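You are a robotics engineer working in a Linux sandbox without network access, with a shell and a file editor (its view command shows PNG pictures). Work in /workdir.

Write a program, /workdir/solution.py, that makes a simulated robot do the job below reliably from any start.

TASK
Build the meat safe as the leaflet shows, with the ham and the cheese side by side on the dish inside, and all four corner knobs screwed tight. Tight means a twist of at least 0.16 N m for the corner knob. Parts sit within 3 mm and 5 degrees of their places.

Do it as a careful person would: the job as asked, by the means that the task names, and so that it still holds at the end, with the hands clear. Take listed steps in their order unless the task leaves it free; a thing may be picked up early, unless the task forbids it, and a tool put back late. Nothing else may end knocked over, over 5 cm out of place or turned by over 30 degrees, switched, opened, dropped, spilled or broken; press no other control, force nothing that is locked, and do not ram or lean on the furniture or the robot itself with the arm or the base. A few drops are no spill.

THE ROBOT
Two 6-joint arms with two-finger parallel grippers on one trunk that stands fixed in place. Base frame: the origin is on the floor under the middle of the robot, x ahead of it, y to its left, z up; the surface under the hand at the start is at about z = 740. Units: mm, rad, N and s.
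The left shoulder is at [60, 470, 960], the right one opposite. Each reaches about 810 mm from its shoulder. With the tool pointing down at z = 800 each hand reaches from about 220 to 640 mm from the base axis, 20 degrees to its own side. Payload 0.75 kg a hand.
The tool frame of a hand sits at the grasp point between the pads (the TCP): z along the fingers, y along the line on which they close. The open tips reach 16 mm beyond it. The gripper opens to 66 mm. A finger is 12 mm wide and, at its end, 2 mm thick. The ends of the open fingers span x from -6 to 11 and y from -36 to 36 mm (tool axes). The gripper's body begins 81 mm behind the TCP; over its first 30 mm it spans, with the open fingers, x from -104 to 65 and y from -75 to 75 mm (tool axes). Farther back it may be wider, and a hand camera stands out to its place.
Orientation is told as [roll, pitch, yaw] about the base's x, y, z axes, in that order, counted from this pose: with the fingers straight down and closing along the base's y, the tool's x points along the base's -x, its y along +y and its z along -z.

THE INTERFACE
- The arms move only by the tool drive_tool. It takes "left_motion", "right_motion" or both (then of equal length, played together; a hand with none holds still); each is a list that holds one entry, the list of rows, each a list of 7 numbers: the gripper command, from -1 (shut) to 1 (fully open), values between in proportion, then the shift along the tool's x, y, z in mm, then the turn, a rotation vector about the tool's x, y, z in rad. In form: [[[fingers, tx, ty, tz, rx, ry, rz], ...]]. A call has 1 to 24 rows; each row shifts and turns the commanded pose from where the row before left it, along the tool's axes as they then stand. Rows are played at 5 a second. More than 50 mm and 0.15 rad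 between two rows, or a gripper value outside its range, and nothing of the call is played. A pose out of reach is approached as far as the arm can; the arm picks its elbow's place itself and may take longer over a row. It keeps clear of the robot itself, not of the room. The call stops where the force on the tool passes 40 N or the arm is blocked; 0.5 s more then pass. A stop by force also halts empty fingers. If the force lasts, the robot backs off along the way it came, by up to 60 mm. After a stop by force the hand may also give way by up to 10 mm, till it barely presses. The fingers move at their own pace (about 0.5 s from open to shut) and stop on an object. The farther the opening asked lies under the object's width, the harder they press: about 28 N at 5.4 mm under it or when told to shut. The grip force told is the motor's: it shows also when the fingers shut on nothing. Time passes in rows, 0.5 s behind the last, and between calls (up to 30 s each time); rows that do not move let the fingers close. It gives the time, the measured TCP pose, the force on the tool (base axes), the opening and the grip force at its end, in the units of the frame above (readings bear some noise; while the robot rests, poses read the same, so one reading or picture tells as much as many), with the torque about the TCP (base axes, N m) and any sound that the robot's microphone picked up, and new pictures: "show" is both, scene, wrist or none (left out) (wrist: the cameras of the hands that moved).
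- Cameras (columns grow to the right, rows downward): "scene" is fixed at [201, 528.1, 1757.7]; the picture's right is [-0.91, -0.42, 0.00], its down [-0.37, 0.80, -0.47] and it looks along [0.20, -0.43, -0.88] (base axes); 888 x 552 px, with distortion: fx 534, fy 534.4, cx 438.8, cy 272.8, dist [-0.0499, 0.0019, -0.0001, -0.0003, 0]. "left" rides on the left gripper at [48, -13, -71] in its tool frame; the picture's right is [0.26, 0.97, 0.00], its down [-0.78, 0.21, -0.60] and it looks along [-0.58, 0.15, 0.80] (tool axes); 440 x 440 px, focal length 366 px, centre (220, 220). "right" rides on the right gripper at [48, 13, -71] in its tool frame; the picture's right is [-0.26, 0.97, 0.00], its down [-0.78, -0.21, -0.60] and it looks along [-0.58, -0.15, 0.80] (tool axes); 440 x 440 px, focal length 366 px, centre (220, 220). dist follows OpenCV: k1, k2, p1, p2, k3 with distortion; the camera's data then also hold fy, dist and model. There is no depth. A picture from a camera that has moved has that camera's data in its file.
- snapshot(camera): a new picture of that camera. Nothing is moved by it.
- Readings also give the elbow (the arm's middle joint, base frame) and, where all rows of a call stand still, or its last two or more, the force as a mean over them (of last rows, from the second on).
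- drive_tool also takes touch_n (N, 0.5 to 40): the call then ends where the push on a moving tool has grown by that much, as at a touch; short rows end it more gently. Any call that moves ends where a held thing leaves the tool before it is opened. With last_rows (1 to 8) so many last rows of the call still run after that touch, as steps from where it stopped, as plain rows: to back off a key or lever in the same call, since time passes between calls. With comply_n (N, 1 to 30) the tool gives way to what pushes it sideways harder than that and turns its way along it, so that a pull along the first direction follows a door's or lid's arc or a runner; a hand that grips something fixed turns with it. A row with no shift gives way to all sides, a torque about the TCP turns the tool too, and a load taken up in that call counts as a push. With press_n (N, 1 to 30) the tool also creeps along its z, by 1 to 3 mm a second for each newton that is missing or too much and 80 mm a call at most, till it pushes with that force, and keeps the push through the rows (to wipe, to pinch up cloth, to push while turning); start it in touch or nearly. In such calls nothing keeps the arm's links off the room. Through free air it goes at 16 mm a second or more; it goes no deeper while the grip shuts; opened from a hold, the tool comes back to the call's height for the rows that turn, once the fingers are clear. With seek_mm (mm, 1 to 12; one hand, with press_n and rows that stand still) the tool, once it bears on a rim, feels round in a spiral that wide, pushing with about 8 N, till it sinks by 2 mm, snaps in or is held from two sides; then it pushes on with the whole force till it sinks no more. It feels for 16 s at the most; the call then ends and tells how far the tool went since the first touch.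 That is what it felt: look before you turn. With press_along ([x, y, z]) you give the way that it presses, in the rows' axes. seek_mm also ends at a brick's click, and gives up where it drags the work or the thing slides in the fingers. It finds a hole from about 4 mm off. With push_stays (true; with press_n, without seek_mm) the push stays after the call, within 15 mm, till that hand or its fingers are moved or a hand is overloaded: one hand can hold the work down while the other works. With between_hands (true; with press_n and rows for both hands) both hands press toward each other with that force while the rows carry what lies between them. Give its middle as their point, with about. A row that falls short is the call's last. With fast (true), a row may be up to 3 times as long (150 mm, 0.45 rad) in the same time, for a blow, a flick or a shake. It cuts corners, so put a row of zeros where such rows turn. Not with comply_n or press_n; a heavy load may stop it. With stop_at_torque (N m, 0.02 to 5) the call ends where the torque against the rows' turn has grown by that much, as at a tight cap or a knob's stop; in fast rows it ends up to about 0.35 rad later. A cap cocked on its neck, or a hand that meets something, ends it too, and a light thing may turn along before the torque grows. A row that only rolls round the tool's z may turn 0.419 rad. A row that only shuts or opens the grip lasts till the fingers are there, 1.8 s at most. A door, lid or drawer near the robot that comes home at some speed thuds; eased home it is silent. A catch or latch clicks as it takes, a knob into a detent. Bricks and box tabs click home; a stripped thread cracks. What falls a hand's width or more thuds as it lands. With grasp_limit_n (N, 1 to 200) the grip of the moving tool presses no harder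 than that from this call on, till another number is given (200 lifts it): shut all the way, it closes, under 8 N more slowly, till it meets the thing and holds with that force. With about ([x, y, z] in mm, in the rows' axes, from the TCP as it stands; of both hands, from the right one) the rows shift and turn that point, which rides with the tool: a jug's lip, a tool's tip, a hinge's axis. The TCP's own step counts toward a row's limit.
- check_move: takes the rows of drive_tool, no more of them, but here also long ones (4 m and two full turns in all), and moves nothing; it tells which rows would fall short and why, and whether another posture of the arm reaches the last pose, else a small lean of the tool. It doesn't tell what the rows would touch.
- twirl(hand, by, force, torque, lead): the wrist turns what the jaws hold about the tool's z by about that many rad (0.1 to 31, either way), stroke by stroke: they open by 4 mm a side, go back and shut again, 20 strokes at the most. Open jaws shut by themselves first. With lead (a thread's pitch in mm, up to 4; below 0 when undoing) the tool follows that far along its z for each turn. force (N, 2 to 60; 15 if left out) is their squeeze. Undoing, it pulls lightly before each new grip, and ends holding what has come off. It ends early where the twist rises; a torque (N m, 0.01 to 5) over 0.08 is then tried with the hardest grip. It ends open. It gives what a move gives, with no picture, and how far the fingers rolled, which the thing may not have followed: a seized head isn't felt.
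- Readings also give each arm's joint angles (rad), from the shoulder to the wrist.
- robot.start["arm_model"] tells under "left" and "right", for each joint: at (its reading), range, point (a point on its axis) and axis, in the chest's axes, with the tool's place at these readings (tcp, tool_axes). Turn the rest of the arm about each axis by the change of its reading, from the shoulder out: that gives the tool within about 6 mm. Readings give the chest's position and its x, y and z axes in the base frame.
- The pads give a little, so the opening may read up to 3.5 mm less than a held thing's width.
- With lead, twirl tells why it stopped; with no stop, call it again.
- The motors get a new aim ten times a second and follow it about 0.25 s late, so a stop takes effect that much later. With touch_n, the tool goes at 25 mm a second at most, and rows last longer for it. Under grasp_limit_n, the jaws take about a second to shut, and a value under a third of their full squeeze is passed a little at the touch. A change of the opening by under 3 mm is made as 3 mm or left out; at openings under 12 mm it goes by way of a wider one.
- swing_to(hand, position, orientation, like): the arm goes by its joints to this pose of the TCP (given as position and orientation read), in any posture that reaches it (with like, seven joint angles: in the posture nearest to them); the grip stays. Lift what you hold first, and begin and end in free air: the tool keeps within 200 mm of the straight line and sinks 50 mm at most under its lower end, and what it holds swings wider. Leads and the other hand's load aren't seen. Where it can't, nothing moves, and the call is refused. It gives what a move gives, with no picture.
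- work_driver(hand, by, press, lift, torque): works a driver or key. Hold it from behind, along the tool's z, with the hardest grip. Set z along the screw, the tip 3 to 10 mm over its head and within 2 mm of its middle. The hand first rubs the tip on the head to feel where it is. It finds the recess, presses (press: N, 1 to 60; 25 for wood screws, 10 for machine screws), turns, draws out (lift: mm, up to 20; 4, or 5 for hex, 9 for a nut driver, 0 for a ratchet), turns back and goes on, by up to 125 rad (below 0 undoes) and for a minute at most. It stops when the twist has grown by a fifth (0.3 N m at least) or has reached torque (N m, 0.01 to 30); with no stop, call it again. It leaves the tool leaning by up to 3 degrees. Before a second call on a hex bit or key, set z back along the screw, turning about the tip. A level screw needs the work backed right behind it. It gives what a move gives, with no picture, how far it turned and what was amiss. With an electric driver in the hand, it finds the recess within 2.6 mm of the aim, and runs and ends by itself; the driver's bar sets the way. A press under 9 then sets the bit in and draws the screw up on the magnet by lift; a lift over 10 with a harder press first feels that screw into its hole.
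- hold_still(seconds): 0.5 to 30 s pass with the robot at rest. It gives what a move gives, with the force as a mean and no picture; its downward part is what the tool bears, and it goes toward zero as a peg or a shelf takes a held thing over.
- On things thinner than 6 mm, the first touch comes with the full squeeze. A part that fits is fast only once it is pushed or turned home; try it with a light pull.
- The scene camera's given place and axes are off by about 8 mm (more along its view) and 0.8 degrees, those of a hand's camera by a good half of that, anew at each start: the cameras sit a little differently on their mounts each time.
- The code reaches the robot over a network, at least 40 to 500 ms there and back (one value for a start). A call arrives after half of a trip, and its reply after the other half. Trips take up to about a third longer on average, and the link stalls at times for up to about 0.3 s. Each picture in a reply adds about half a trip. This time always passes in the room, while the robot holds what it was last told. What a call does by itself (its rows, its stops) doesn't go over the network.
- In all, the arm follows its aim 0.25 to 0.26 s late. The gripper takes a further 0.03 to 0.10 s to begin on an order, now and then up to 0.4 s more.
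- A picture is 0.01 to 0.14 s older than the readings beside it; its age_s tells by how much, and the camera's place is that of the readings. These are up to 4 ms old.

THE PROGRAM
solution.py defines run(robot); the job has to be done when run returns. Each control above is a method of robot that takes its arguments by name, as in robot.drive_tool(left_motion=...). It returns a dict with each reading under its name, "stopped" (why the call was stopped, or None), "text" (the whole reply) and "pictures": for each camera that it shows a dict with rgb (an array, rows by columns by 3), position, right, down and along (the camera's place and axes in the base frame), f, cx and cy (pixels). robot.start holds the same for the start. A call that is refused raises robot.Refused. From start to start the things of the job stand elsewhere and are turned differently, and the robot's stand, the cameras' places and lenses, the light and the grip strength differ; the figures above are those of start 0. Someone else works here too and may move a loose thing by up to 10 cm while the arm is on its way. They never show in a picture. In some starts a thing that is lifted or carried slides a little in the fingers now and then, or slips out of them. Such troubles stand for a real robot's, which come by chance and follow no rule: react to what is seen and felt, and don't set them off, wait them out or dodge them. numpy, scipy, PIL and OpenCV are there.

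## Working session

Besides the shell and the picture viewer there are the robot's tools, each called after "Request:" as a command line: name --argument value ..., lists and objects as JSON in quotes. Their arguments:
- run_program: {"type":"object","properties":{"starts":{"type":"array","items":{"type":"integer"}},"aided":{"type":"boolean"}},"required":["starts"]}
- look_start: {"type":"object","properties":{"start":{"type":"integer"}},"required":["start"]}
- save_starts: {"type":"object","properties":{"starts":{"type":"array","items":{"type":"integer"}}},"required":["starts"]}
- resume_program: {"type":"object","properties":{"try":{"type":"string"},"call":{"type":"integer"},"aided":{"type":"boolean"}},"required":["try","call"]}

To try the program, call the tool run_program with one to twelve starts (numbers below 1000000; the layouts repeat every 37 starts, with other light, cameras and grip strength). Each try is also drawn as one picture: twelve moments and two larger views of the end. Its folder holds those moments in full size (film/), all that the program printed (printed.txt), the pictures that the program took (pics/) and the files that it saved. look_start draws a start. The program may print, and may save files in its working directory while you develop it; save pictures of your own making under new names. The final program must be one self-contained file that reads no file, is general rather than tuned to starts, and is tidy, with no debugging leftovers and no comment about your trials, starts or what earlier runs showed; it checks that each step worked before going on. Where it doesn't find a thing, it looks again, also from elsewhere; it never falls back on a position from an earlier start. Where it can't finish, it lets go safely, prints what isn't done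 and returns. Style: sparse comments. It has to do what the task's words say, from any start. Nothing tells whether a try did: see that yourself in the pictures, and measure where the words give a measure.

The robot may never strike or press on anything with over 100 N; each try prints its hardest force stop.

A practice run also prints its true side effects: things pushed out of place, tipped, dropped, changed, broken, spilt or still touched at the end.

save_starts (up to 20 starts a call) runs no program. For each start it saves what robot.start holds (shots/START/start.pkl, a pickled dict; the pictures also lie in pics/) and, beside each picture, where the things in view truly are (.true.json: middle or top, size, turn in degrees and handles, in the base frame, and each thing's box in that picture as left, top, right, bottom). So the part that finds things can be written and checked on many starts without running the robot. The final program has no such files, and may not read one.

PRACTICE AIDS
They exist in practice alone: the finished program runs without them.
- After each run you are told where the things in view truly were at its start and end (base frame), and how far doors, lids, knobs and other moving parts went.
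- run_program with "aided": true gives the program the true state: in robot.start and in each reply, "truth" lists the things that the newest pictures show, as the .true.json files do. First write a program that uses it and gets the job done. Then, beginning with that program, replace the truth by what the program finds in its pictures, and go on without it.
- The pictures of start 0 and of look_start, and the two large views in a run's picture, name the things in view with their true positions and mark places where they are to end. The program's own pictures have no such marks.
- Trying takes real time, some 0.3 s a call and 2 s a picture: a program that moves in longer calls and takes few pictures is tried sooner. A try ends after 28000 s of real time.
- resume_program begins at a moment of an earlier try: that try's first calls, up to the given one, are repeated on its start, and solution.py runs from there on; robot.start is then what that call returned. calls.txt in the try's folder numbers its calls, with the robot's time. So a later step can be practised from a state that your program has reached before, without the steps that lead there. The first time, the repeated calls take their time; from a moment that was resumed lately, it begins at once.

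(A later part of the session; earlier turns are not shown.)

```bash
cd /workdir && cat src/30_vision.py src/40_parts.py
```

```text
# ---------------------------------------------------------------- seeing

BRIGHT = np.array([0.45, 0.45, 0.1])
TILTS = (0, 0.2, 0.35, 0.5, 0.6, 0.7, 0.8, 0.9, -0.2, -0.35, -0.5, -0.6, -0.7)
UP = np.array([0.0, 0.0, 1.0])
FINGER_OUTLINE = np.array([(x, y, z) for z, half, thick in ((17, 7, 4), (-30, 18, 22), (-62, 26, 34))
                           for x in (-half, half) for y in (-1, thick)], float)
Grasp = collections.namedtuple("Grasp", "cost pose entry")


class Shape:
    """Sample points on a part's edges, with boxes for the room it takes (solid) and for what it hides (opaque).

    An edge point has a place, a direction, the normals of its two faces, a flag for when both faces show (1 the
    first is the brighter, 0 either may be, -1 no edge is seen) and a tint: the colour that the part has more of
    than its surroundings. Pure parts are seen by that colour alone.
    """

    def __init__(self, tint, solid, opaque=None, pure=False, top=None):
        self.tint, self.pure = np.array(tint, float), pure
        self.top = self.tint if top is None else top
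        self.solid, self.opaque = solid, solid if opaque is None else opaque
        self.edges = np.zeros((0, 16))
        self.hulls = []
        self.round = False

    def hold(self, width, opening, spots, force=200, rise=30, tilts=TILTS, leans=(0,), core=slice(None)):
        """Lists the grasps at the spots (place, heading, cost). A tool that leans rights the part as it shuts."""
        self.width, self.opening, self.force, self.rise, self.grasps = width, opening, force, rise, []
        for (place, yaw, cost), tilt, lean in itertools.product(spots, tilts, leans):
            G, pivot = hand(place, yaw, tilt), pose((*place[:2], place[2] - 12))
            entry = pivot @ twist(np.r_[0, 0, 0, lean * np.cross(UP, G[:3, 1])]) @ inv(pivot) @ G
            if lean:
                entry = raised(entry, max(0, 3 - gap(moved(entry, fingers(opening)), boxes(((-300, -300, -99), (300, 300, 0))))))
            if gap(moved(entry, GRIPPER), self.solid) > 4 and gap(moved(entry, fingers(opening)), self.solid[core]) > 0.5:
                self.grasps.append(Grasp(cost + 2 * tilt ** 2 + 0.3 * (tilt < 0) + 5 * abs(lean), G, entry))
        self.grasps.sort(key=lambda g: g.cost)

    def line(self, a, b, first, second, crease, step=4.0, trim=1.0):
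        a, b = np.array(a, float), np.array(b, float)
        length = norm(b - a)
        count = max(1, round((length - 2 * trim) / step))
        t = trim + (np.arange(count) + 0.5) / count * (length - 2 * trim)
        d = (b - a) / length
        tint = self.top if first[2] > 0.9 else self.tint
        rows = np.hstack([a + t[:, None] * d, np.tile(np.r_[d, first, second, crease, tint], (count, 1))])
        self.edges = np.vstack([self.edges, rows])

    def rim(self, outline, z, facing=1, crease=1, step=4.0, trim=1.0):
        """outline runs anticlockwise round solid material, clockwise round a hole."""
        for a, b in zip(outline, np.roll(outline, -1, 0)):
            out = np.array([b[1] - a[1], a[0] - b[0], 0]) / norm(b - a)
            self.line((*a, z), (*b, z), facing * UP, out, crease, step, trim)

    def uprights(self, outline, low, high, crease=0, step=6.0):
        for before, a, after in zip(np.roll(outline, 1, 0), outline, np.roll(outline, -1, 0)):
            faces = [np.array([d[1], -d[0], 0]) / norm(d) for d in (a - before, after - a)]
            self.line((*a, low), (*a, high), *faces, crease, step)

    def hull(self, points, tint, count=48):
        """A rounded part of the shape, whose outline depends on where it is seen from."""
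        self.hulls.append((points, np.broadcast_to(tint, points.shape), count))

    def seen_from(self, eye):
        rows = [self.edges]
        for body, tints, count in self.hulls:
            rays = body - eye
            axes = np.linalg.svd(rays.mean(0)[None])[2]
            order = cv2.convexHull((rays @ axes[1:].T / (rays @ axes[:1].T)).astype(np.float32), returnPoints=False)[:, 0]
            ring = body[order]
            sides = np.roll(ring, -1, 0) - ring
            ends = np.cumsum(norm(sides, axis=1))
            marks = np.arange(0.5, count) / count * ends[-1]
            k = np.searchsorted(ends, marks)
            along = sides[k] / norm(sides[k], axis=1)[:, None]
            points = ring[k] + sides[k] + along * (marks - ends[k])[:, None]
            front = (eye - points) / norm(eye - points, axis=1)[:, None]
            out = np.cross(along, front)
            out *= (np.sign((out * (points - ring.mean(0))).sum(1)) / norm(out, axis=1))[:, None]
            rows.append(np.c_[points, along, front, out - 0.3 * front, -np.ones(count), tints[order[k]]])
        return np.vstack(rows)


def turned(*profile):
    """Points on a round body with these radii and heights."""
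    return np.vstack([np.c_[circle(radius, 32), np.full(32, z)] for radius, z in profile])


def rectangle(half_x, half_y, x=0.0, y=0.0):
    return np.array([(1, -1), (1, 1), (-1, 1), (-1, -1)]) * (half_x, half_y) + (x, y)


def circle(radius, count=16, x=0.0, y=0.0):
    a = np.arange(count) * 2 * np.pi / count
    return np.c_[np.cos(a), np.sin(a)] * radius / np.cos(np.pi / count) + (x, y)


class Thing:
    """A part at the pose T. It stands on another thing, or on the table; grip is its pose in the hand that holds it."""

    def __init__(self, name, shape, T, on=None):
        self.name, self.shape, self.T, self.on = name, shape, T, on
        self.grip = None


class View:
    """A hand camera's picture with the camera's calibrated pose."""

    def __init__(self, picture, arm):
        self.rgb, self.arm, self.q = picture["rgb"], arm, arm.q.copy()
        self.f, self.centre = picture["f"], np.array([picture["cx"], picture["cy"]]) - 0.5
        self.size = np.array(self.rgb.shape[1::-1])
        self.image = cv2.GaussianBlur(self.rgb.astype(np.float32), (0, 0), 0.7)
        self.T = arm.tool() @ arm.mount
        self.blockers = arm.rig.other(arm).body()
        self.carried = {a.held: (a, a.tool()) for a in arm.rig.arms if a.held}
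        self.free = np.ones(self.rgb.shape[:2], np.uint8)
        for side in (-1, 1):
            finger = apply(arm.tool(), (FINGER_OUTLINE + (0, arm.width / 2, 0)) * (1, side, 1))
            cv2.fillConvexPoly(self.free, cv2.convexHull(self.project(finger)[0].astype(np.int32)), 0)

    def undo(self, thing):
        """The motion that takes a held thing back to where it was when the picture was taken."""
        arm, then = self.carried.get(thing, (None, None))
        return then @ inv(arm.tool()) if arm and arm.held is thing else np.eye(4)

    def project(self, points, T=None):
        local = apply(inv(self.T if T is None else T), points)
        return local[..., :2] / np.maximum(local[..., 2:], 1) * self.f + self.centre, local

    def shows(self, uv):
        inside = np.all((uv > 3) & (uv < self.size - 4), axis=-1)
        at = np.clip(uv + 0.5, 0, self.size - 1).astype(int)
        return inside & (self.free[at[..., 1], at[..., 0]] > 0)

    def on_plane(self, uv, z):
        rays = np.c_[(np.atleast_2d(uv) - self.centre) / self.f, np.ones(len(np.atleast_2d(uv)))] @ self.T[:3, :3].T
        return self.T[:3, 3] + rays * (z - self.T[2, 3]) / np.minimum(rays[:, 2:], -1e-3)


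def opaque(things):
    return np.concatenate([boxes()] + [moved(t.T, t.shape.opaque) for t in things])


def solid(things):
    return np.concatenate([boxes()] + [moved(t.T, t.shape.solid) for t in things])


def outline(view, thing, T, camera, cover):
    """The edge points of thing at T that face the camera: places on it, pixels, normals and expected colour steps."""
    eye = apply(inv(T), camera[:3, 3])
    E = thing.shape.seen_from(eye)
    sight = eye - E[:, :3]
    sight /= norm(sight, axis=1)[:, None]
    a, b = (sight * E[:, 6:9]).sum(1), (sight * E[:, 9:12]).sum(1)
    crease = (a > 0) & (b > 0)
    keep = (np.maximum(a, b) > 0.04) & ~(crease & (E[:, 12] < 0))
    keep[keep] = ~hidden(apply(T, E[keep, :3]), camera[:3, 3], cover)
    E, a, crease = E[keep], a[keep], crease[keep]
    uv = view.project(apply(T, E[:, :3]), camera)[0]
    along = view.project(apply(T, E[:, :3] + 0.1 * E[:, 3:6]), camera)[0] - uv
    normal = along[:, ::-1] * (1, -1) / (norm(along, axis=1)[:, None] + 1e-12)
    face, edge = np.where(a[:, None] > 0, E[:, 6:9], E[:, 9:12]), np.where(a[:, None] > 0, E[:, 9:12], E[:, 6:9])
    into = (edge * face).sum(1)[:, None] * face - edge
    inward = view.project(apply(T, E[:, :3] + 0.1 * into), camera)[0] - uv
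    normal *= np.where((inward * normal).sum(1) < 0, -1, 1)[:, None]
    want = np.where(crease[:, None], E[:, 12:13] * BRIGHT, np.where(a[:, None] > 0, E[:, 13:], thing.shape.tint))
    return E[:, :3], uv, normal, want


def find_edges(view, uv, normal, want, pure, reach):
    """Looks along each normal for the likeliest edge; gives its offset in pixels and its contrast."""
    t = np.arange(-reach - 1.5, reach + 1.6, 0.5)
    profile = 0
    for k in (-1.2, 0, 1.2):
        grid = ((uv + k * normal[:, ::-1] * (1, -1))[:, None] + t[:, None] * normal[:, None]).astype(np.float32)
        profile = profile + cv2.remap(view.image, grid, None, cv2.INTER_LINEAR, borderMode=cv2.BORDER_REPLICATE) / 3
    step = profile[:, 4:] - profile[:, :-4]
    level = (profile[:, 4:] + profile[:, :-4]) / 2 + 20
    t = t[2:-2]
    agree = (step / level * want[:, None]).sum(2)
    size = norm(step, axis=2)
    contrast = size / level.mean(2) / 1.73
    if pure:
        size = contrast = np.where(want.min(1, keepdims=True) < -1, agree, contrast)
    peak = np.zeros(size.shape, bool)
    peak[:, 1:-1] = (size[:, 1:-1] >= size[:, :-2]) & (size[:, 1:-1] > size[:, 2:])
    contrast = np.clip(contrast, 0, 0.3) * peak * np.where(agree < -0.01, 0.15, 1)
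    j = np.clip((contrast * np.exp(-(t / reach) ** 2)).argmax(1), 1, len(t) - 2)
    i = np.arange(len(uv))
    a, b, c = size[i, j - 1], size[i, j], size[i, j + 1]
    return t[j] + 0.5 * np.clip(0.5 * (a - c) / np.minimum(a - 2 * b + c, -1e-9), -1, 1), contrast[i, j]


class Freedom:
    """Lets things move together: sigma is how far, along and about the axes of frame."""

    def __init__(self, things, sigma, frame=None):
        self.things = list(things)
        self.frame = (self.things[0].T if frame is None else frame).copy()
        self.sigma = np.maximum(np.array(sigma, float), [1e-3] * 3 + [1e-6] * 3)
        self.x = np.zeros(6)
        self.spread = self.sigma

    def motion(self):
        return self.frame @ twist(self.x) @ inv(self.frame)


def resting(things, shift, turn, frame=None, height=0.3):
    return Freedom(things, (shift, shift, height, 0, 0, turn), frame)


STEADY = (0.3, 0.3, 0.3, 1e-3, 1e-3, 1e-3)
FAIR = (0.5, 0.5, 0.5, 2e-3, 2e-3, 2e-3)
LOOSE = (1.0, 1.0, 1.0, 4e-3, 4e-3, 4e-3)
FINE = (4, 3, 2.5, 2)
WIDE = (10, 7, 5, 3.5, 2.5, 2)


def fit(views, freedoms, world, reaches=FINE, camera=STEADY, riders=()):
    """Moves the freed things till their edges lie on those in the views; gives each one's share of edges found."""
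    things = list(dict.fromkeys(t for f in freedoms for t in f.things))
    world = list(dict.fromkeys(list(world) + things))
    first = {t: t.T.copy() for t in things}
    eyes = [Freedom([], camera, v.T) for v in views]
    blocks = list(freedoms) + eyes
    prior = np.concatenate([b.sigma for b in blocks]) ** -2

    def place():
        for t in things:
            t.T = first[t]
            for f in reversed(freedoms):
                if t in f.things:
                    t.T = f.motion() @ t.T

    for reach in reaches:
        matches, shown = [], dict.fromkeys(things, 0)
        for view, eye in zip(views, eyes):
            cover = np.concatenate([view.blockers] + [moved(view.undo(t) @ t.T, t.shape.opaque) for t in world])
            for t in (t for t in things if t not in riders):
                points, uv, normal, want = outline(view, t, view.undo(t) @ t.T, eye.frame @ twist(eye.x), cover)
                ok = view.shows(uv + reach * normal) & view.shows(uv - reach * normal)
                if not ok.any():
                    continue
                points, uv, normal = points[ok], uv[ok], normal[ok]
                offset, contrast = find_edges(view, uv, normal, want[ok], t.shape.pure, reach)
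                shown[t] += len(points)
                ok = contrast > 0.035
                matches.append((view, eye, inv(view.undo(t)) @ eye.frame, t, points[ok], normal[ok], (uv + offset[:, None] * normal)[ok],
                                np.minimum(contrast[ok] / 0.15, 1)))
        for _ in range(4):
            x = np.concatenate([b.x for b in blocks])
            H, g, found = np.diag(prior), prior * x, dict.fromkeys(things, 0)
            for view, eye, lens, t, points, normal, target, trust in matches:
                C = lens @ twist(eye.x)
                X = apply(t.T, points)
                uv, local = view.project(X, C)
                r = ((uv - target) * normal).sum(1)
                slope = np.c_[normal, -(normal * local[:, :2]).sum(1) / local[:, 2]] * view.f / local[:, 2:] @ C[:3, :3].T
                J = np.zeros((len(r), len(x)))
                for k, b in enumerate(blocks):
                    if b is eye or t in b.things:
                        F = lens if b is eye else b.frame
                        part = np.c_[slope @ F[:3, :3], np.cross(X - apply(F, b.x[:3]), slope) @ F[:3, :3]]
                        J[:, 6 * k:6 * k + 6] = -part if b is eye else part
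                w = trust / (1 + (r / (0.25 * reach)) ** 2) / (0.35 * reach) ** 2
                H += J.T @ (J * w[:, None])
                g += J.T @ (w * r)
                found[t] += (np.abs(r) < 1.1).sum()
            x = x - np.linalg.solve(H, g)
            for k, b in enumerate(blocks):
                b.x = x[6 * k:6 * k + 6]
            place()
    covariance = inv(H)
    for k, b in enumerate(blocks):
        b.covariance = covariance[6 * k:6 * k + 6, 6 * k:6 * k + 6]
        b.spread = np.sqrt(np.diag(b.covariance))
    for t in things:
        t.found, t.shown = found[t], shown[t]
    return [found[t] / max(shown[t], 12) for t in things]


def scan(views, things, frame, half, yaws, step, keep=3):
    """Tries the things, as one body, on a grid in frame's x-y plane; gives the motions that suit the views best."""
    xs, ys = (np.arange(-int(h / step), int(h / step) + 1) * step for h in np.broadcast_to(half, 2))
    grid = np.array([(x, y, 0) for x in xs for y in ys], float) @ frame[:3, :3].T
    scores = np.zeros((len(yaws), len(grid)))
    turns = [frame @ pose(R=rot_z(a)) @ inv(frame) for a in yaws]
    for view in views:
        blur = np.clip(0.55 * step * view.f / norm(frame[:3, 3] - view.T[:3, 3]), 1.0, 7.0)
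        soft = cv2.GaussianBlur(np.log(view.image + 20), (0, 0), blur) * blur * 2.5 / 8
        slopes = np.stack([cv2.Sobel(soft, -1, 1, 0), cv2.Sobel(soft, -1, 0, 1)], 2).reshape(*soft.shape[:2], 6)
        usable = cv2.erode(view.free, np.ones((3, 3)), iterations=int(blur), borderValue=0)
        slopes *= usable[..., None]
        shifts = (grid @ view.T[:3, :3]).astype(np.float32)
        for thing, (k, turn) in itertools.product(things, enumerate(turns)):
            T = turn @ thing.T
            points, _, normal, want = outline(view, thing, T, view.T, moved(turn, opaque(things)))
            pick = np.nonzero(want.any(1))[0]
            pick = pick[::max(1, len(pick) * len(things) // 110)]
            if not len(pick):
                continue
            local = view.project(apply(T, points[pick]))[1].astype(np.float32)[None] + shifts[:, None]
            uv = local[..., :2] / np.maximum(local[..., 2:], 1) * np.float32(view.f) + view.centre.astype(np.float32)
            weights = (normal[pick, :, None] * want[pick, None, :]).reshape(-1, 6).astype(np.float32)
            value = 0
            for channels in (slice(0, 3), slice(3, 6)):
                seen = cv2.remap(np.ascontiguousarray(slopes[..., channels]), uv, None, cv2.INTER_LINEAR)
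                value = value + np.einsum("gpc,pc->gp", seen, weights[:, channels])
            scores[k] += np.clip(value / 0.3, -0.7, 1).sum(1)
    best = []
    for _ in range(keep):
        k, j = np.unravel_index(scores.argmax(), scores.shape)
        best.append(pose(grid[j]) @ turns[k])
        near = np.abs(np.arange(len(yaws)) - k) <= 2
        scores[np.ix_(near, norm(grid - grid[j], axis=1) < 3.1 * step)] = -np.inf
    return best


# ---------------------------------------------------------------- the parts

WOOD = (0.0, 1.5, -1.5)
GREEN = (-1.6, 1.6, 0.0)
RED = (1.5, -1.5, 0.0)
YELLOW = (0.5, 0.7, -1.2)
STEEL = (-0.6, 0.0, 1.0)
WHITE = (0.1, 0.3, 0.6)
BASE_TOP = 28.6
RECESS = 3.0
POST_HEIGHT = 124.0
TENON = 14.0
STUD = 24.0
BOARD = 12.0
RACK_TOP = 22.0
CORNERS = np.array([(97.0, 72.0), (-97.0, 72.0), (-97.0, -72.0), (97.0, -72.0)])
QUARTERS = np.arange(4) * np.pi / 2
LEANS = (0, 0.15, -0.15, 0.28, -0.28, 0.38, -0.38)
ALL_ROUND = np.arange(16) * np.pi / 8
POST_ROW = (-90, -30, 30, 90)
PANEL_ROW = (-72, -24, 24, 72)
STUD_BODY = turned((2.9, POST_HEIGHT), (2.9, POST_HEIGHT + STUD - 1), (2.0, POST_HEIGHT + STUD))


def slab(half_x, half_y, low, high, x=0.0, y=0.0):
    return (x - half_x, y - half_y, low), (x + half_x, y + half_y, high)


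def walls(half_x, half_y, width, low, high):
    return [slab(half_x, width / 2, low, high, y=side * (half_y - width / 2)) for side in (-1, 1)] + \
           [slab(width / 2, half_y, low, high, x=side * (half_x - width / 2)) for side in (-1, 1)]


def along_walls(half_x, half_y, z, corner):
    """Places to take a tray or frame by a side; the middle of a long side is best."""
    offsets = lambda half: np.linspace(corner - half, half - corner, 5)
    return [((d, side * half_y, z), yaw, (d / 35) ** 2) for yaw in QUARTERS[::2] for side in (-1, 1) for d in offsets(half_x)] + \
           [((side * half_x, d, z), yaw, 1 + (d / 35) ** 2) for yaw in QUARTERS[1::2] for side in (-1, 1) for d in offsets(half_y)]


def level(outline, z):
    return np.c_[outline, np.full(len(outline), z)]


def base_shape():
    """Origin: middle of the top face, x along its length."""
    s = Shape(WOOD, boxes(slab(115, 90, -BASE_TOP, -RECESS), *walls(115, 90, 38, -BASE_TOP, 0)), top=BRIGHT)
    s.rim(rectangle(115, 90), 0, step=6, trim=8)
    for x, y in CORNERS:
        s.rim(rectangle(8.25, 8.25, x, y)[::-1], 0, step=3, trim=1.5)
    return s


def frame_shape():
    """Origin: middle of the top face."""
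    s = Shape(WOOD, boxes(*walls(115, 90, 37.3, -BOARD, 0)), top=BRIGHT)
    s.rim(rectangle(115, 90), 0, step=6, trim=8)
    s.rim(rectangle(77.7, 52.7)[::-1], 0, step=6, trim=3)
    for x, y in CORNERS:
        s.rim(circle(3.8, 8, x, y)[::-1], 0, trim=0)
    s.tips = level(CORNERS, -BOARD)
    s.hold(37.3, 56, along_walls(96.3, 71.3, 7, 40))
    return s


def post_shape():
    """Origin: middle of the shoulder above the tenon; the grooves face +x and +y."""
    tenon = slab(7.5, 7.5, -TENON, 0)
    core = [((*low, 0), (*high, POST_HEIGHT)) for low, high in
            (((-13, -13), (6, 6)), ((-13, -13), (13, -4)), ((-13, -13), (-4, 13)), ((4, 4), (13, 13)))]
    s = Shape(WOOD, boxes(tenon, slab(13, 13, 0, POST_HEIGHT), slab(3, 3, POST_HEIGHT, POST_HEIGHT + STUD)),
              boxes(tenon, *core, slab(2.2, 2.2, POST_HEIGHT + 1, POST_HEIGHT + STUD - 1)), top=BRIGHT)
    section = np.array([(13, -13), (13, -4), (6, -4), (6, 4), (13, 4), (13, 13),
                        (4, 13), (4, 6), (-4, 6), (-4, 13), (-13, 13), (-13, -13)], float)
    s.rim(section, POST_HEIGHT, crease=0, step=2.5)
    s.rim(section, 0, facing=-1, crease=-1, step=2.5)
    s.uprights(section, 1, POST_HEIGHT - 1)
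    s.rim(rectangle(7.5, 7.5), -TENON, facing=-1, crease=-1, step=2.5, trim=2)
    s.uprights(rectangle(7.5, 7.5), 2 - TENON, 0, step=2.5)
    s.hull(STUD_BODY, STEEL, 20)
    s.tips = level(rectangle(8.5, 8.5), -TENON)
    s.hold(26, 44, [((0, 0, z), yaw, (106 - z) / 100) for z in (106, 90) for yaw in QUARTERS], rise=TENON + 25)
    return s


def panel_shape(half, border=15.0):
    """Origin: middle of the lower edge, x along it."""
    bars = [slab(half, 3, z, z + border) for z in (0, POST_HEIGHT - border)] + \
           [slab(border / 2, 3, 0, POST_HEIGHT, x=side * (half - border / 2)) for side in (-1, 1)]
    s = Shape(GREEN, boxes(slab(half, 3, 0, POST_HEIGHT)), boxes(*bars), pure=True)
    s.rim(rectangle(half, 3), POST_HEIGHT, crease=0, step=5)
    s.rim(rectangle(half, 3), 0, facing=-1, crease=-1, step=5)
    s.uprights(rectangle(half, 3), 1, POST_HEIGHT - 1, crease=-1)
    s.tips = level(rectangle(half, 4), 0)
    s.hold(6, 26, [((x, 0, POST_HEIGHT - 6), yaw, (x / 45) ** 2) for x in np.arange(-4, 5) * 13.0 if abs(x) < half - 24
                   for yaw in QUARTERS[::2]], rise=40)
    return s


def lid_shape():
    """Origin: middle of the underside of its flange."""
    s = Shape(GREEN, boxes(slab(83, 58, 0, 8), slab(77, 52, -6, 0), slab(11, 11, 8, 32)), pure=True)
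    s.rim(rectangle(83, 58), 8, crease=-1, step=5, trim=5)
    s.rim(rectangle(83, 58), 0, facing=-1, crease=-1, step=5, trim=5)
    for x in (-39.8, 39.8):
        s.rim(rectangle(27.8, 43, x)[::-1], 8, crease=-1, step=6, trim=3)
    s.tips = level(rectangle(77, 52), -6)
    s.hold(22, 46, [((0, 0, 28.5), yaw, 0) for yaw in ALL_ROUND], core=slice(0, 2))
    return s


def dish_shape():
    """Origin: middle of the foot."""
    s = Shape(WHITE, boxes(slab(72, 47, 0, 3), *walls(75, 50, 3, 0, 18)), boxes(slab(71, 46, 0, 17)))
    s.rim(rectangle(75, 49.7), 17, crease=-1, trim=13)
    s.rim(rectangle(74, 49), 0.5, facing=-1, crease=-1, trim=13)
    s.tips = level(rectangle(70, 45), 0)
    s.hold(3, 20, along_walls(73.5, 48.5, 23, 26), leans=LEANS)
    return s


def round_shape(tint, pure, *profile):
    """Origin: middle of the foot."""
    radius, height = np.max(profile, axis=0)
    s = Shape(tint, boxes(slab(radius, radius, 0, height)), boxes(slab(0.6 * radius, 0.6 * radius, 1, height - 1)), pure)
    s.hull(turned(*profile), tint)
    s.tips = level(circle(0.7 * radius, 4), 0)
    s.round = True
    return s


def cheese_shape():
    s = round_shape(YELLOW, True, (24.8, 0), (26.5, 3), (26.5, 31), (23.4, 36))
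    s.hold(53, 66, [((0, 0, 27), yaw, 0) for yaw in ALL_ROUND], force=5, core=slice(0))
    return s


def knob_shape():
    s = round_shape(WHITE, False, (12, 0), (12.2, 17), (8, 21))
    s.hold(24.5, 42, [((0, 0, 19.5), yaw, 0) for yaw in ALL_ROUND], tilts=[0], core=slice(0))
    return s


def ham_shape():
    """Origin: middle of the foot, y along its length, the fat toward +x."""
    s = Shape(RED, boxes(slab(25, 37, 0, 35)), boxes(slab(15, 26, 2, 33)), pure=True)
    body = np.array([(a * (x - inset), b * (y - inset), z) for inset, z in ((2.5, 0), (0, 5), (0, 33), (2.5, 38))
                     for a in (-1, 1) for b in (-1, 1) for x, y in ((24.5, 32), (20.5, 36))])
    s.hull(body, np.where(body[:, :1] > 0, np.where(np.abs(body[:, 1:2]) < 33, BRIGHT, 0), RED))
    s.line((15.5, -31, 38), (15.5, 31, 38), UP, (0.2, 0, -1), -1)
    s.tips = level(rectangle(22, 34), 0)
    s.hold(50, 66, [((0, y, 29), yaw, abs(y) / 8) for y in (0, -10, 10) for yaw in QUARTERS[1::2]], force=5, leans=LEANS)
    return s


def rack_shape(half_x, half_y, height):
    """Origin: middle of the foot."""
    s = Shape(WOOD, boxes(slab(half_x, half_y, 0, height)), top=BRIGHT)
    s.rim(rectangle(half_x, half_y), height, trim=6)
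    return s


def post_row_shape():
    """The post rack with the studs of its four posts, which stand out better than wood on wood."""
    s = rack_shape(115, 25, RACK_TOP)
    for x in POST_ROW:
        s.hull(STUD_BODY + (x, 0, RACK_TOP), STEEL, 16)
        s.opaque = np.concatenate([s.opaque, boxes(slab(13, 13, RACK_TOP, RACK_TOP + POST_HEIGHT - 1, x))])
    return s
```

```bash
cd /workdir && cat src/50_calib.py src/60_rig.py src/70_survey.py
```

```text
# ---------------------------------------------------------------- self-calibration

ERROR_SIZE = np.array([0.015, 0.01, 0.01, 0.06, 0.015, 0.08, 4, 4, 4, 0.006, 0.006, 0.006, 5, 5, 1.5, 0.006, 0.006])


def sighting(view, base):
    """The base's pose as the camera sees it, and the weights that this measurement deserves."""
    seen = Thing("base", base.shape, base.T.copy())
    free = Freedom([seen], (20, 20, 20, 0.1, 0.1, 0.1))
    share = fit([view], [free], [], WIDE, camera=(0,) * 6)[0]
    if share < 0.72 or seen.found < 70:
        return None
    floor = np.diag(np.array([0.15, 0.15, 0.15, 7e-4, 7e-4, 5e-4]) ** 2)
    return view.arm, view.q, inv(view.T) @ seen.T, np.linalg.cholesky(inv(free.covariance + floor)).T


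def solve_calibration(arms, base, sightings):
    """Finds the errors of both arms and the base's place that best explain all sightings."""
    def residuals(v):
        for k, arm in enumerate(arms):
            arm.calibrate(v[17 * k:17 * k + 17] * ERROR_SIZE)
        base.T = flat(v[-3], v[-2], TABLE + BASE_TOP, v[-1] / 100)
        out = [weights @ untwist(inv(base.T) @ arm.tool(q) @ arm.mount @ seen) for arm, q, seen, weights in sightings]
        out = np.array(out)
        size = norm(out, axis=1, keepdims=True)
        return np.r_[(out / (1 + (size / 5) ** 2) ** 0.25).ravel(), v[:-3]]

    start = np.r_[np.concatenate([arm.errors / ERROR_SIZE for arm in arms]), base.T[:2, 3], 100 * yaw_of(base.T)]
    result = least_squares(residuals, start, max_nfev=25)
    return norm(residuals(result.x)[:6 * len(sightings)].reshape(-1, 6), axis=1)


def aimed(arm, target, distance, yaw, tilt, roll=0.0, row=-0.2):
    """A tool pose whose camera sees target from distance, row above or below the picture's middle."""
    T = hand((0, 0, 0), yaw, tilt, roll)
    C = T @ arm.mount
    return pose(target - C[:3, 3] - C[:3, :3] @ (0, row, 1) * distance / np.hypot(1, row), T[:3, :3])


def calibration_poses(arm, base, count, obstacles):
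    """Views of the base from postures as unlike each other as the arm can take."""
    rng = np.random.default_rng(1)
    options = []
    for _ in range(2000):
        T = aimed(arm, base.T[:3, 3], rng.uniform(290, 400), rng.uniform(-2.6, 2.6), rng.uniform(-0.7, 0.55),
                  rng.uniform(-0.4, 0.4))
        q = arm.joints(T, 0.2)
        if q is not None and (T @ arm.mount)[2, 2] < -0.62 and gap(arm.body(q), obstacles) > 45:
            options.append(q)
    if len(options) < count:
        raise Failed(f"the {arm.side} arm cannot look at the base")
    options = np.array(options)
    spread = options * (1.5, 0.7, 0.7, 1.2, 1.5, 0.7)
    chosen = [int(norm(spread - spread.mean(0), axis=1).argmin())]
    while len(chosen) < count:
        chosen.append(int(norm(spread[:, None] - spread[chosen], axis=2).min(1).argmax()))
    return sorted(options[chosen], key=lambda q: q[5])


# ---------------------------------------------------------------- moving about and looking

FURNITURE = boxes(((-400, -1500, 500), (1500, 1500, TABLE)), ((-400, -250, 500), (110, 250, 1800)))
ROOM = 22.0


class Rig:
    """Both arms among the things on the table."""

    def __init__(self, robot):
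        self.robot = robot
        self.left, self.right = self.arms = [Arm(self, side) for side in ("left", "right")]
        self.world = []
        self.keep_out = boxes()
        self.rng = np.random.default_rng(0)

    def call(self, control, **arguments):
        reply = getattr(self.robot, control)(**arguments)
        for arm in self.arms:
            if arm.side + "_position" in reply:
                arm.read(reply)
                if arm.held:
                    arm.held.T = arm.tool() @ arm.held.grip
        return reply

    def other(self, arm):
        return self.right if arm is self.left else self.left

    def look(self, arm):
        for _ in range(3):
            before = arm.tool()
            picture = self.call("snapshot", camera=arm.side)["pictures"][arm.side]
            if norm(untwist(inv(before) @ arm.tool()) * (1, 1, 1, 200, 200, 200)) < 0.5:
                break
        return View(picture, arm)

    def scenery(self, *skip):
        return np.concatenate([FURNITURE, self.keep_out, solid(t for t in self.world if t not in skip)])

    def obstacles(self, arm, *skip):
        return np.concatenate([self.scenery(arm.held, *skip), self.other(arm).body(), self.other(arm).reserved])

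    def route(self, arm, goal, least=ROOM):
        """Joint angles, row by row, of a free way to the joint angles goal; None if none is found."""
        obstacles = self.obstacles(arm)
        load = moved(arm.held.grip, arm.held.shape.solid) if arm.held else None
        ends = [(arm.tool(q)[:3, 3], gap(arm.body(q, load=load), obstacles)) for q in (arm.q, goal)]

        def leg(a, b, wanted):
            length = np.abs(b - a) @ (450, 500, 450, 170, 220, 90) + 1e-6
            way, t, room = [], 0.0, gap(arm.body(a, load=load), obstacles)
            while t < 1:
                t = min(1.0, t + min(np.clip(room, 14, 36 if arm.held else 55) / length, 0.13 / (np.abs(b - a).max() + 1e-6)))
                way.append(a + (b - a) * t)
                room = gap(arm.body(way[-1], load=load), obstacles)
                here = arm.tool(way[-1])[:3, 3]
                if room < min([wanted] + [start - 1 + 0.15 * max(0, norm(here - place) - 25) for place, start in ends]):
                    return None
            return way

        def above(q, height):
            found = arm.joints(raised(arm.tool(q), height))
            return q - (0, height / 500, 0, 0, 0, 0) if found is None else found

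        def detours():
            yield []
            for height in (50, 100, 170):
                yield from ([above(arm.q, height)], [above(goal, height)], [above(arm.q, height), above(goal, height)])
            for _ in range(100):
                vias = [above(arm.q + (goal - arm.q) * t, self.rng.uniform(0, 200)) for t in np.sort(self.rng.random(2))]
                yield [np.clip(q + self.rng.normal(size=6) * (0.2, 0.2, 0.15, 0.2, 0.2, 0.3), LOW, HIGH) for q in vias]

        for wanted in (ROOM, least):
            for vias in detours():
                way = [arm.q]
                for stop in vias + [goal]:
                    part = leg(way[-1], stop, wanted)
                    if part is None:
                        break
                    way += part
                else:
                    return way[1:]
            if wanted == least:
                return None

    def travel(self, arm, goal, rest=1):
        way = self.route(arm, goal, ROOM / 2)
        if way is None:
            raise Failed(f"the {arm.side} arm finds no free way")
        arm.sync()
        arm.follow(way, rest)

    def park(self, arm):
        side = np.sign(arm.shoulder[1])
        goal = arm.joints(hand((290, 430 * side, 1090), -0.2 * side))
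        if np.abs(goal - arm.q).max() > 0.1:
            self.travel(arm, goal, rest=0)

    def viewpoints(self, arms, points, distance, slope, taken):
        """Arms and joint angles from which the points show, seen at about this slope and unlike the views taken."""
        target, options = points.mean(0), []
        seen = np.array([(v.T[:3, 3] - target) / norm(v.T[:3, 3] - target) for v in taken]).reshape(-1, 3)
        for arm, far, yaw, tilt, roll in itertools.product(arms, (1, 1.3, 1.7, 2.2, 2.8), np.arange(16) * np.pi / 8,
                                                           (-0.6, -0.3, 0, 0.25, 0.5, 0.75), (-0.45, 0, 0.45)):
            T = aimed(arm, target, distance * far, yaw, tilt, roll)
            q = arm.joints(T, 0.1)
            if q is not None:
                eye = apply(T, arm.mount[:3, 3])
                sight = (eye - target) / norm(eye - target)
                alike = np.clip(np.abs(seen @ sight).max(initial=0) - 0.6, 0, 1) / 0.4
                cost = 2 * (far - 1) + 2 * abs(np.arcsin(sight[2]) - slope) + 3 * alike ** 2 + 0.2 * np.abs(q - arm.q).sum()
                options.append((cost, arm, q, eye))
        options.sort(key=lambda o: o[0])
        covers = {arm: np.concatenate([opaque(self.world), self.other(arm).body()]) for arm in arms}
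        obstacles = {arm: self.obstacles(arm) for arm in arms}
        ranked = []
        for cost, arm, q, eye in options:
            if len(ranked) >= 4 and cost > ranked[3][0]:
                break
            if gap(arm.body(q, OPEN), obstacles[arm]) > ROOM + 3:
                ranked.append((cost + 6 * hidden(points, eye, covers[arm]).mean(), arm, q))
                ranked.sort(key=lambda o: o[0])
        return [(arm, q) for _, arm, q in ranked[:4]]

    def observe(self, arms, points, distance, slope=1.0, count=1, taken=()):
        """Takes count pictures of the points from different sides."""
        views = []
        for _ in range(count):
            for arm, q in self.viewpoints(arms, np.atleast_2d(points), distance, slope, list(taken) + views):
                way = self.route(arm, q)
                if way:
                    arm.sync()
                    arm.opening = OPEN
                    arm.follow(way, rest=1)
                    views.append(self.look(arm))
                    break
        return views


# ---------------------------------------------------------------- finding the parts

def surface(things):
    """A few points just above the things, to aim at."""
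    B = solid(things)
    return B[:, :, 3] + np.outer(np.abs(B[:, 2, :3]) * B[:, :, 4] @ np.ones(3) + 2, UP)


def match(views, things, centre, half, yaws, step, world, keep=4):
    """Puts the things, as one body, where the views show them best; gives the share of their edges found there."""
    start = [shifted(t.T, np.r_[centre[:2] - np.mean([t.T[:2, 3] for t in things], axis=0), 0]) for t in things]
    middle = pose(np.mean([T[:3, 3] for T in start], axis=0))
    others = [t for t in world if t not in things]
    best = 0.0, [t.T for t in things]
    for t, T in zip(things, start):
        t.T = T
    for motion in scan(views, things, middle, half, yaws, step, keep):
        for t, T in zip(things, start):
            t.T = motion @ T
        share = np.mean(fit(views, [resting(things, 10, 0.2, motion @ middle)], others, WIDE, LOOSE))
        if share > best[0] and gap(solid(things), solid(others)) > -12:
            best = share, [t.T for t in things]
    for t, T in zip(things, best[1]):
        t.T = T
    return best[0]


class Bench(Rig):
    """Knows where the parts are."""

    def __init__(self, robot):
        super().__init__(robot)
        post, knob = post_shape(), knob_shape()
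        self.base = Thing("base", base_shape(), flat(400, 0, TABLE + BASE_TOP, np.pi / 2))
        self.dish, self.ham, self.cheese = (Thing(name, shape(), flat(0, 0, TABLE)) for name, shape in
                                            (("dish", dish_shape), ("ham", ham_shape), ("cheese", cheese_shape)))
        self.post_rack = Thing("post rack", post_row_shape(), flat(0, 0, TABLE))
        self.posts = [Thing("post", post, flat(x, 0, TABLE + RACK_TOP), self.post_rack) for x in POST_ROW]
        self.panel_rack = Thing("panel rack", rack_shape(55, 94, 25), flat(0, 0, TABLE))
        self.panels = [Thing("panel", shape, flat(0, y, TABLE + 8), self.panel_rack)
                       for y, shape in zip(PANEL_ROW, [panel_shape(65), panel_shape(90)] * 2)]
        self.frame = Thing("top frame", frame_shape(), flat(0, 0, TABLE + BOARD))
        self.knobs = [Thing("knob", knob, flat(0, 0, TABLE)) for _ in range(4)]
        self.lid = Thing("lid", lid_shape(), flat(0, 0, TABLE + 6))

    def free_arms(self):
        return [arm for arm in self.arms if not arm.held]

    def group(self, support):
        return [support] + [t for t in self.world if t.on is support]

    def find_base(self):
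        self.keep_out = boxes(((150, -900, TABLE), (900, 900, 915)), ((700, -900, TABLE), (900, 900, 1100)))
        for spot in ((400, 0), (400, 150), (400, -150), (500, 0), (300, 0)):
            arm = self.left if spot[1] >= 0 else self.right
            for view in self.observe([arm], (*spot, TABLE + BASE_TOP), 430, 1.3):
                best = 0.75, None
                middle = pose((*spot, TABLE + BASE_TOP))
                for motion in scan([view], [Thing("base", self.base.shape, middle)], middle, 200, rad(np.arange(0, 180, 4)), 8, 6):
                    trial = Thing("base", self.base.shape, motion @ middle)
                    share = fit([view], [resting([trial], 10, 0.1)], [], WIDE, (15, 15, 15, 0.05, 0.05, 0.05))[0]
                    if share > best[0] and trial.found > 100:
                        best = share, trial.T
                if best[1] is not None:
                    self.base.T = flat(*best[1][:3, 3], np.pi / 2 + wrap(yaw_of(best[1]) - np.pi / 2, np.pi))
                    return
            self.park(arm)
        raise Failed("the base is not to be seen")

    def calibrate(self):
        """The readings are some degrees off: learns by how much from pictures of the base."""
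        x, y = self.base.T[:2, 3]
        self.keep_out = boxes(((150, y + 110, TABLE), (900, 900, 915)), ((150, -900, TABLE), (900, 900, 800)),
                              ((x + 300, -900, TABLE), (900, 900, 1050)))
        sightings = []
        for arm in self.arms:
            self.park(self.other(arm))
            for q in calibration_poses(arm, self.base, 10, self.obstacles(arm)):
                self.travel(arm, q, rest=2)
                view = self.look(arm)
                trial = Thing("base", self.base.shape, self.base.T)
                known = sum(s[0] is arm for s in sightings)
                for motion in scan([view], [trial], trial.T, 90 if known < 3 else 30, rad(np.arange(-12, 13, 3)), 5):
                    seen = sighting(view, Thing("base", trial.shape, motion @ trial.T))
                    if seen:
                        sightings.append(seen)
                        solve_calibration(self.arms, self.base, sightings)
                        break
            if sum(s[0] is arm for s in sightings) < 6:
                raise Failed(f"the {arm.side} camera does not make out the base")
        misses = solve_calibration(self.arms, self.base, sightings)
        solve_calibration(self.arms, self.base, [s for s, miss in zip(sightings, misses) if miss < max(5, 2.5 * np.median(misses))])
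        self.world.append(self.base)
        self.misses = misses

    def find(self, things, spot, half, yaws, step, distance, views=None, enough=0.6):
        """Searches round spot till the things are made out in two pictures at least."""
        views = [] if views is None else views
        height = surface(things)[:, 2].mean()
        for k, offset in enumerate([(0, 0), (0, 0), (0, -1), (0, 1), (-1, 0), (1, 0), (0, 0)]):
            if len(views) >= 2 and match(views[-5:], things, np.array(spot), half, yaws, step, self.world) > enough:
                self.world += [t for t in things if t not in self.world]
                return views
            aim = np.r_[np.add(spot, np.multiply(offset, half) * 0.7), height]
            arm = min(self.free_arms(), key=lambda a: norm(a.shoulder - aim))
            if norm(self.other(arm).tool()[:2, 3] - aim[:2]) < 330 and not self.other(arm).held:
                self.park(self.other(arm))
            views += self.observe([arm], aim, distance, 1.1, taken=views[-1:])
        raise Failed(f"the {things[0].name} is not to be seen")

    def survey(self):
        for arm in self.arms:
            arm.swing(arm.joints(hand((290, 430 * np.sign(arm.shoulder[1]), 1090))))
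        self.find_base()
        self.calibrate()
        near = lambda x, y: self.base.T[:2, 3] + (x, y)
        turns = lambda whole, step: rad(np.arange(0, whole, step))
        self.find([self.frame], near(0, -290), 120, turns(180, 4), 8, 400)
        views = None
        for knob in self.knobs:
            views = self.find([knob], near(10, -440), (230, 200), [0], 4, 380, views)
        self.find([self.lid], near(280, -410), 190, turns(180, 6), 8, 380)
        views = self.find([self.cheese], near(210, -200), 200, [0], 6, 380)
        self.find([self.ham], near(200, -150), 200, turns(360, 20), 7, 350, views)
        self.find([self.dish], near(200, 50), 150, turns(180, 6), 8, 350)
        views = self.find([self.post_rack], near(80, 190), (150, 110), turns(180, 4), 5, 300)
        self.post_rack.shape = rack_shape(115, 25, RACK_TOP)
        for post, x in zip(self.posts, POST_ROW):
            post.T = self.post_rack.T @ flat(x, 0, RACK_TOP)
        self.world += self.posts
        self.find(self.panels + [self.panel_rack], near(40, 340), 170, turns(360, 6), 8, 330)
        views += self.observe([self.left], surface(self.posts), 230, 1.0, 2, views)
        for post in self.posts:
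            self.orient(post, views)
        self.keep_out = moved(pose((*near(305, 0), TABLE), rot_y(-np.pi / 4)), boxes(((0, -215, -200), (400, 215, 0))))

    def orient(self, post, views):
        """Finds which way the post's grooves face."""
        start, tried = post.T, []
        for turn in QUARTERS:
            post.T = start @ flat(0, 0, 0, turn)
            tried.append((fit(views, [resting([post], 2, 0.03)], self.world, FINE, LOOSE)[0], post.T))
        post.T = max(tried, key=lambda t: t[0])[1]
        note('orient', np.round([t[0] for t in tried], 2))
```

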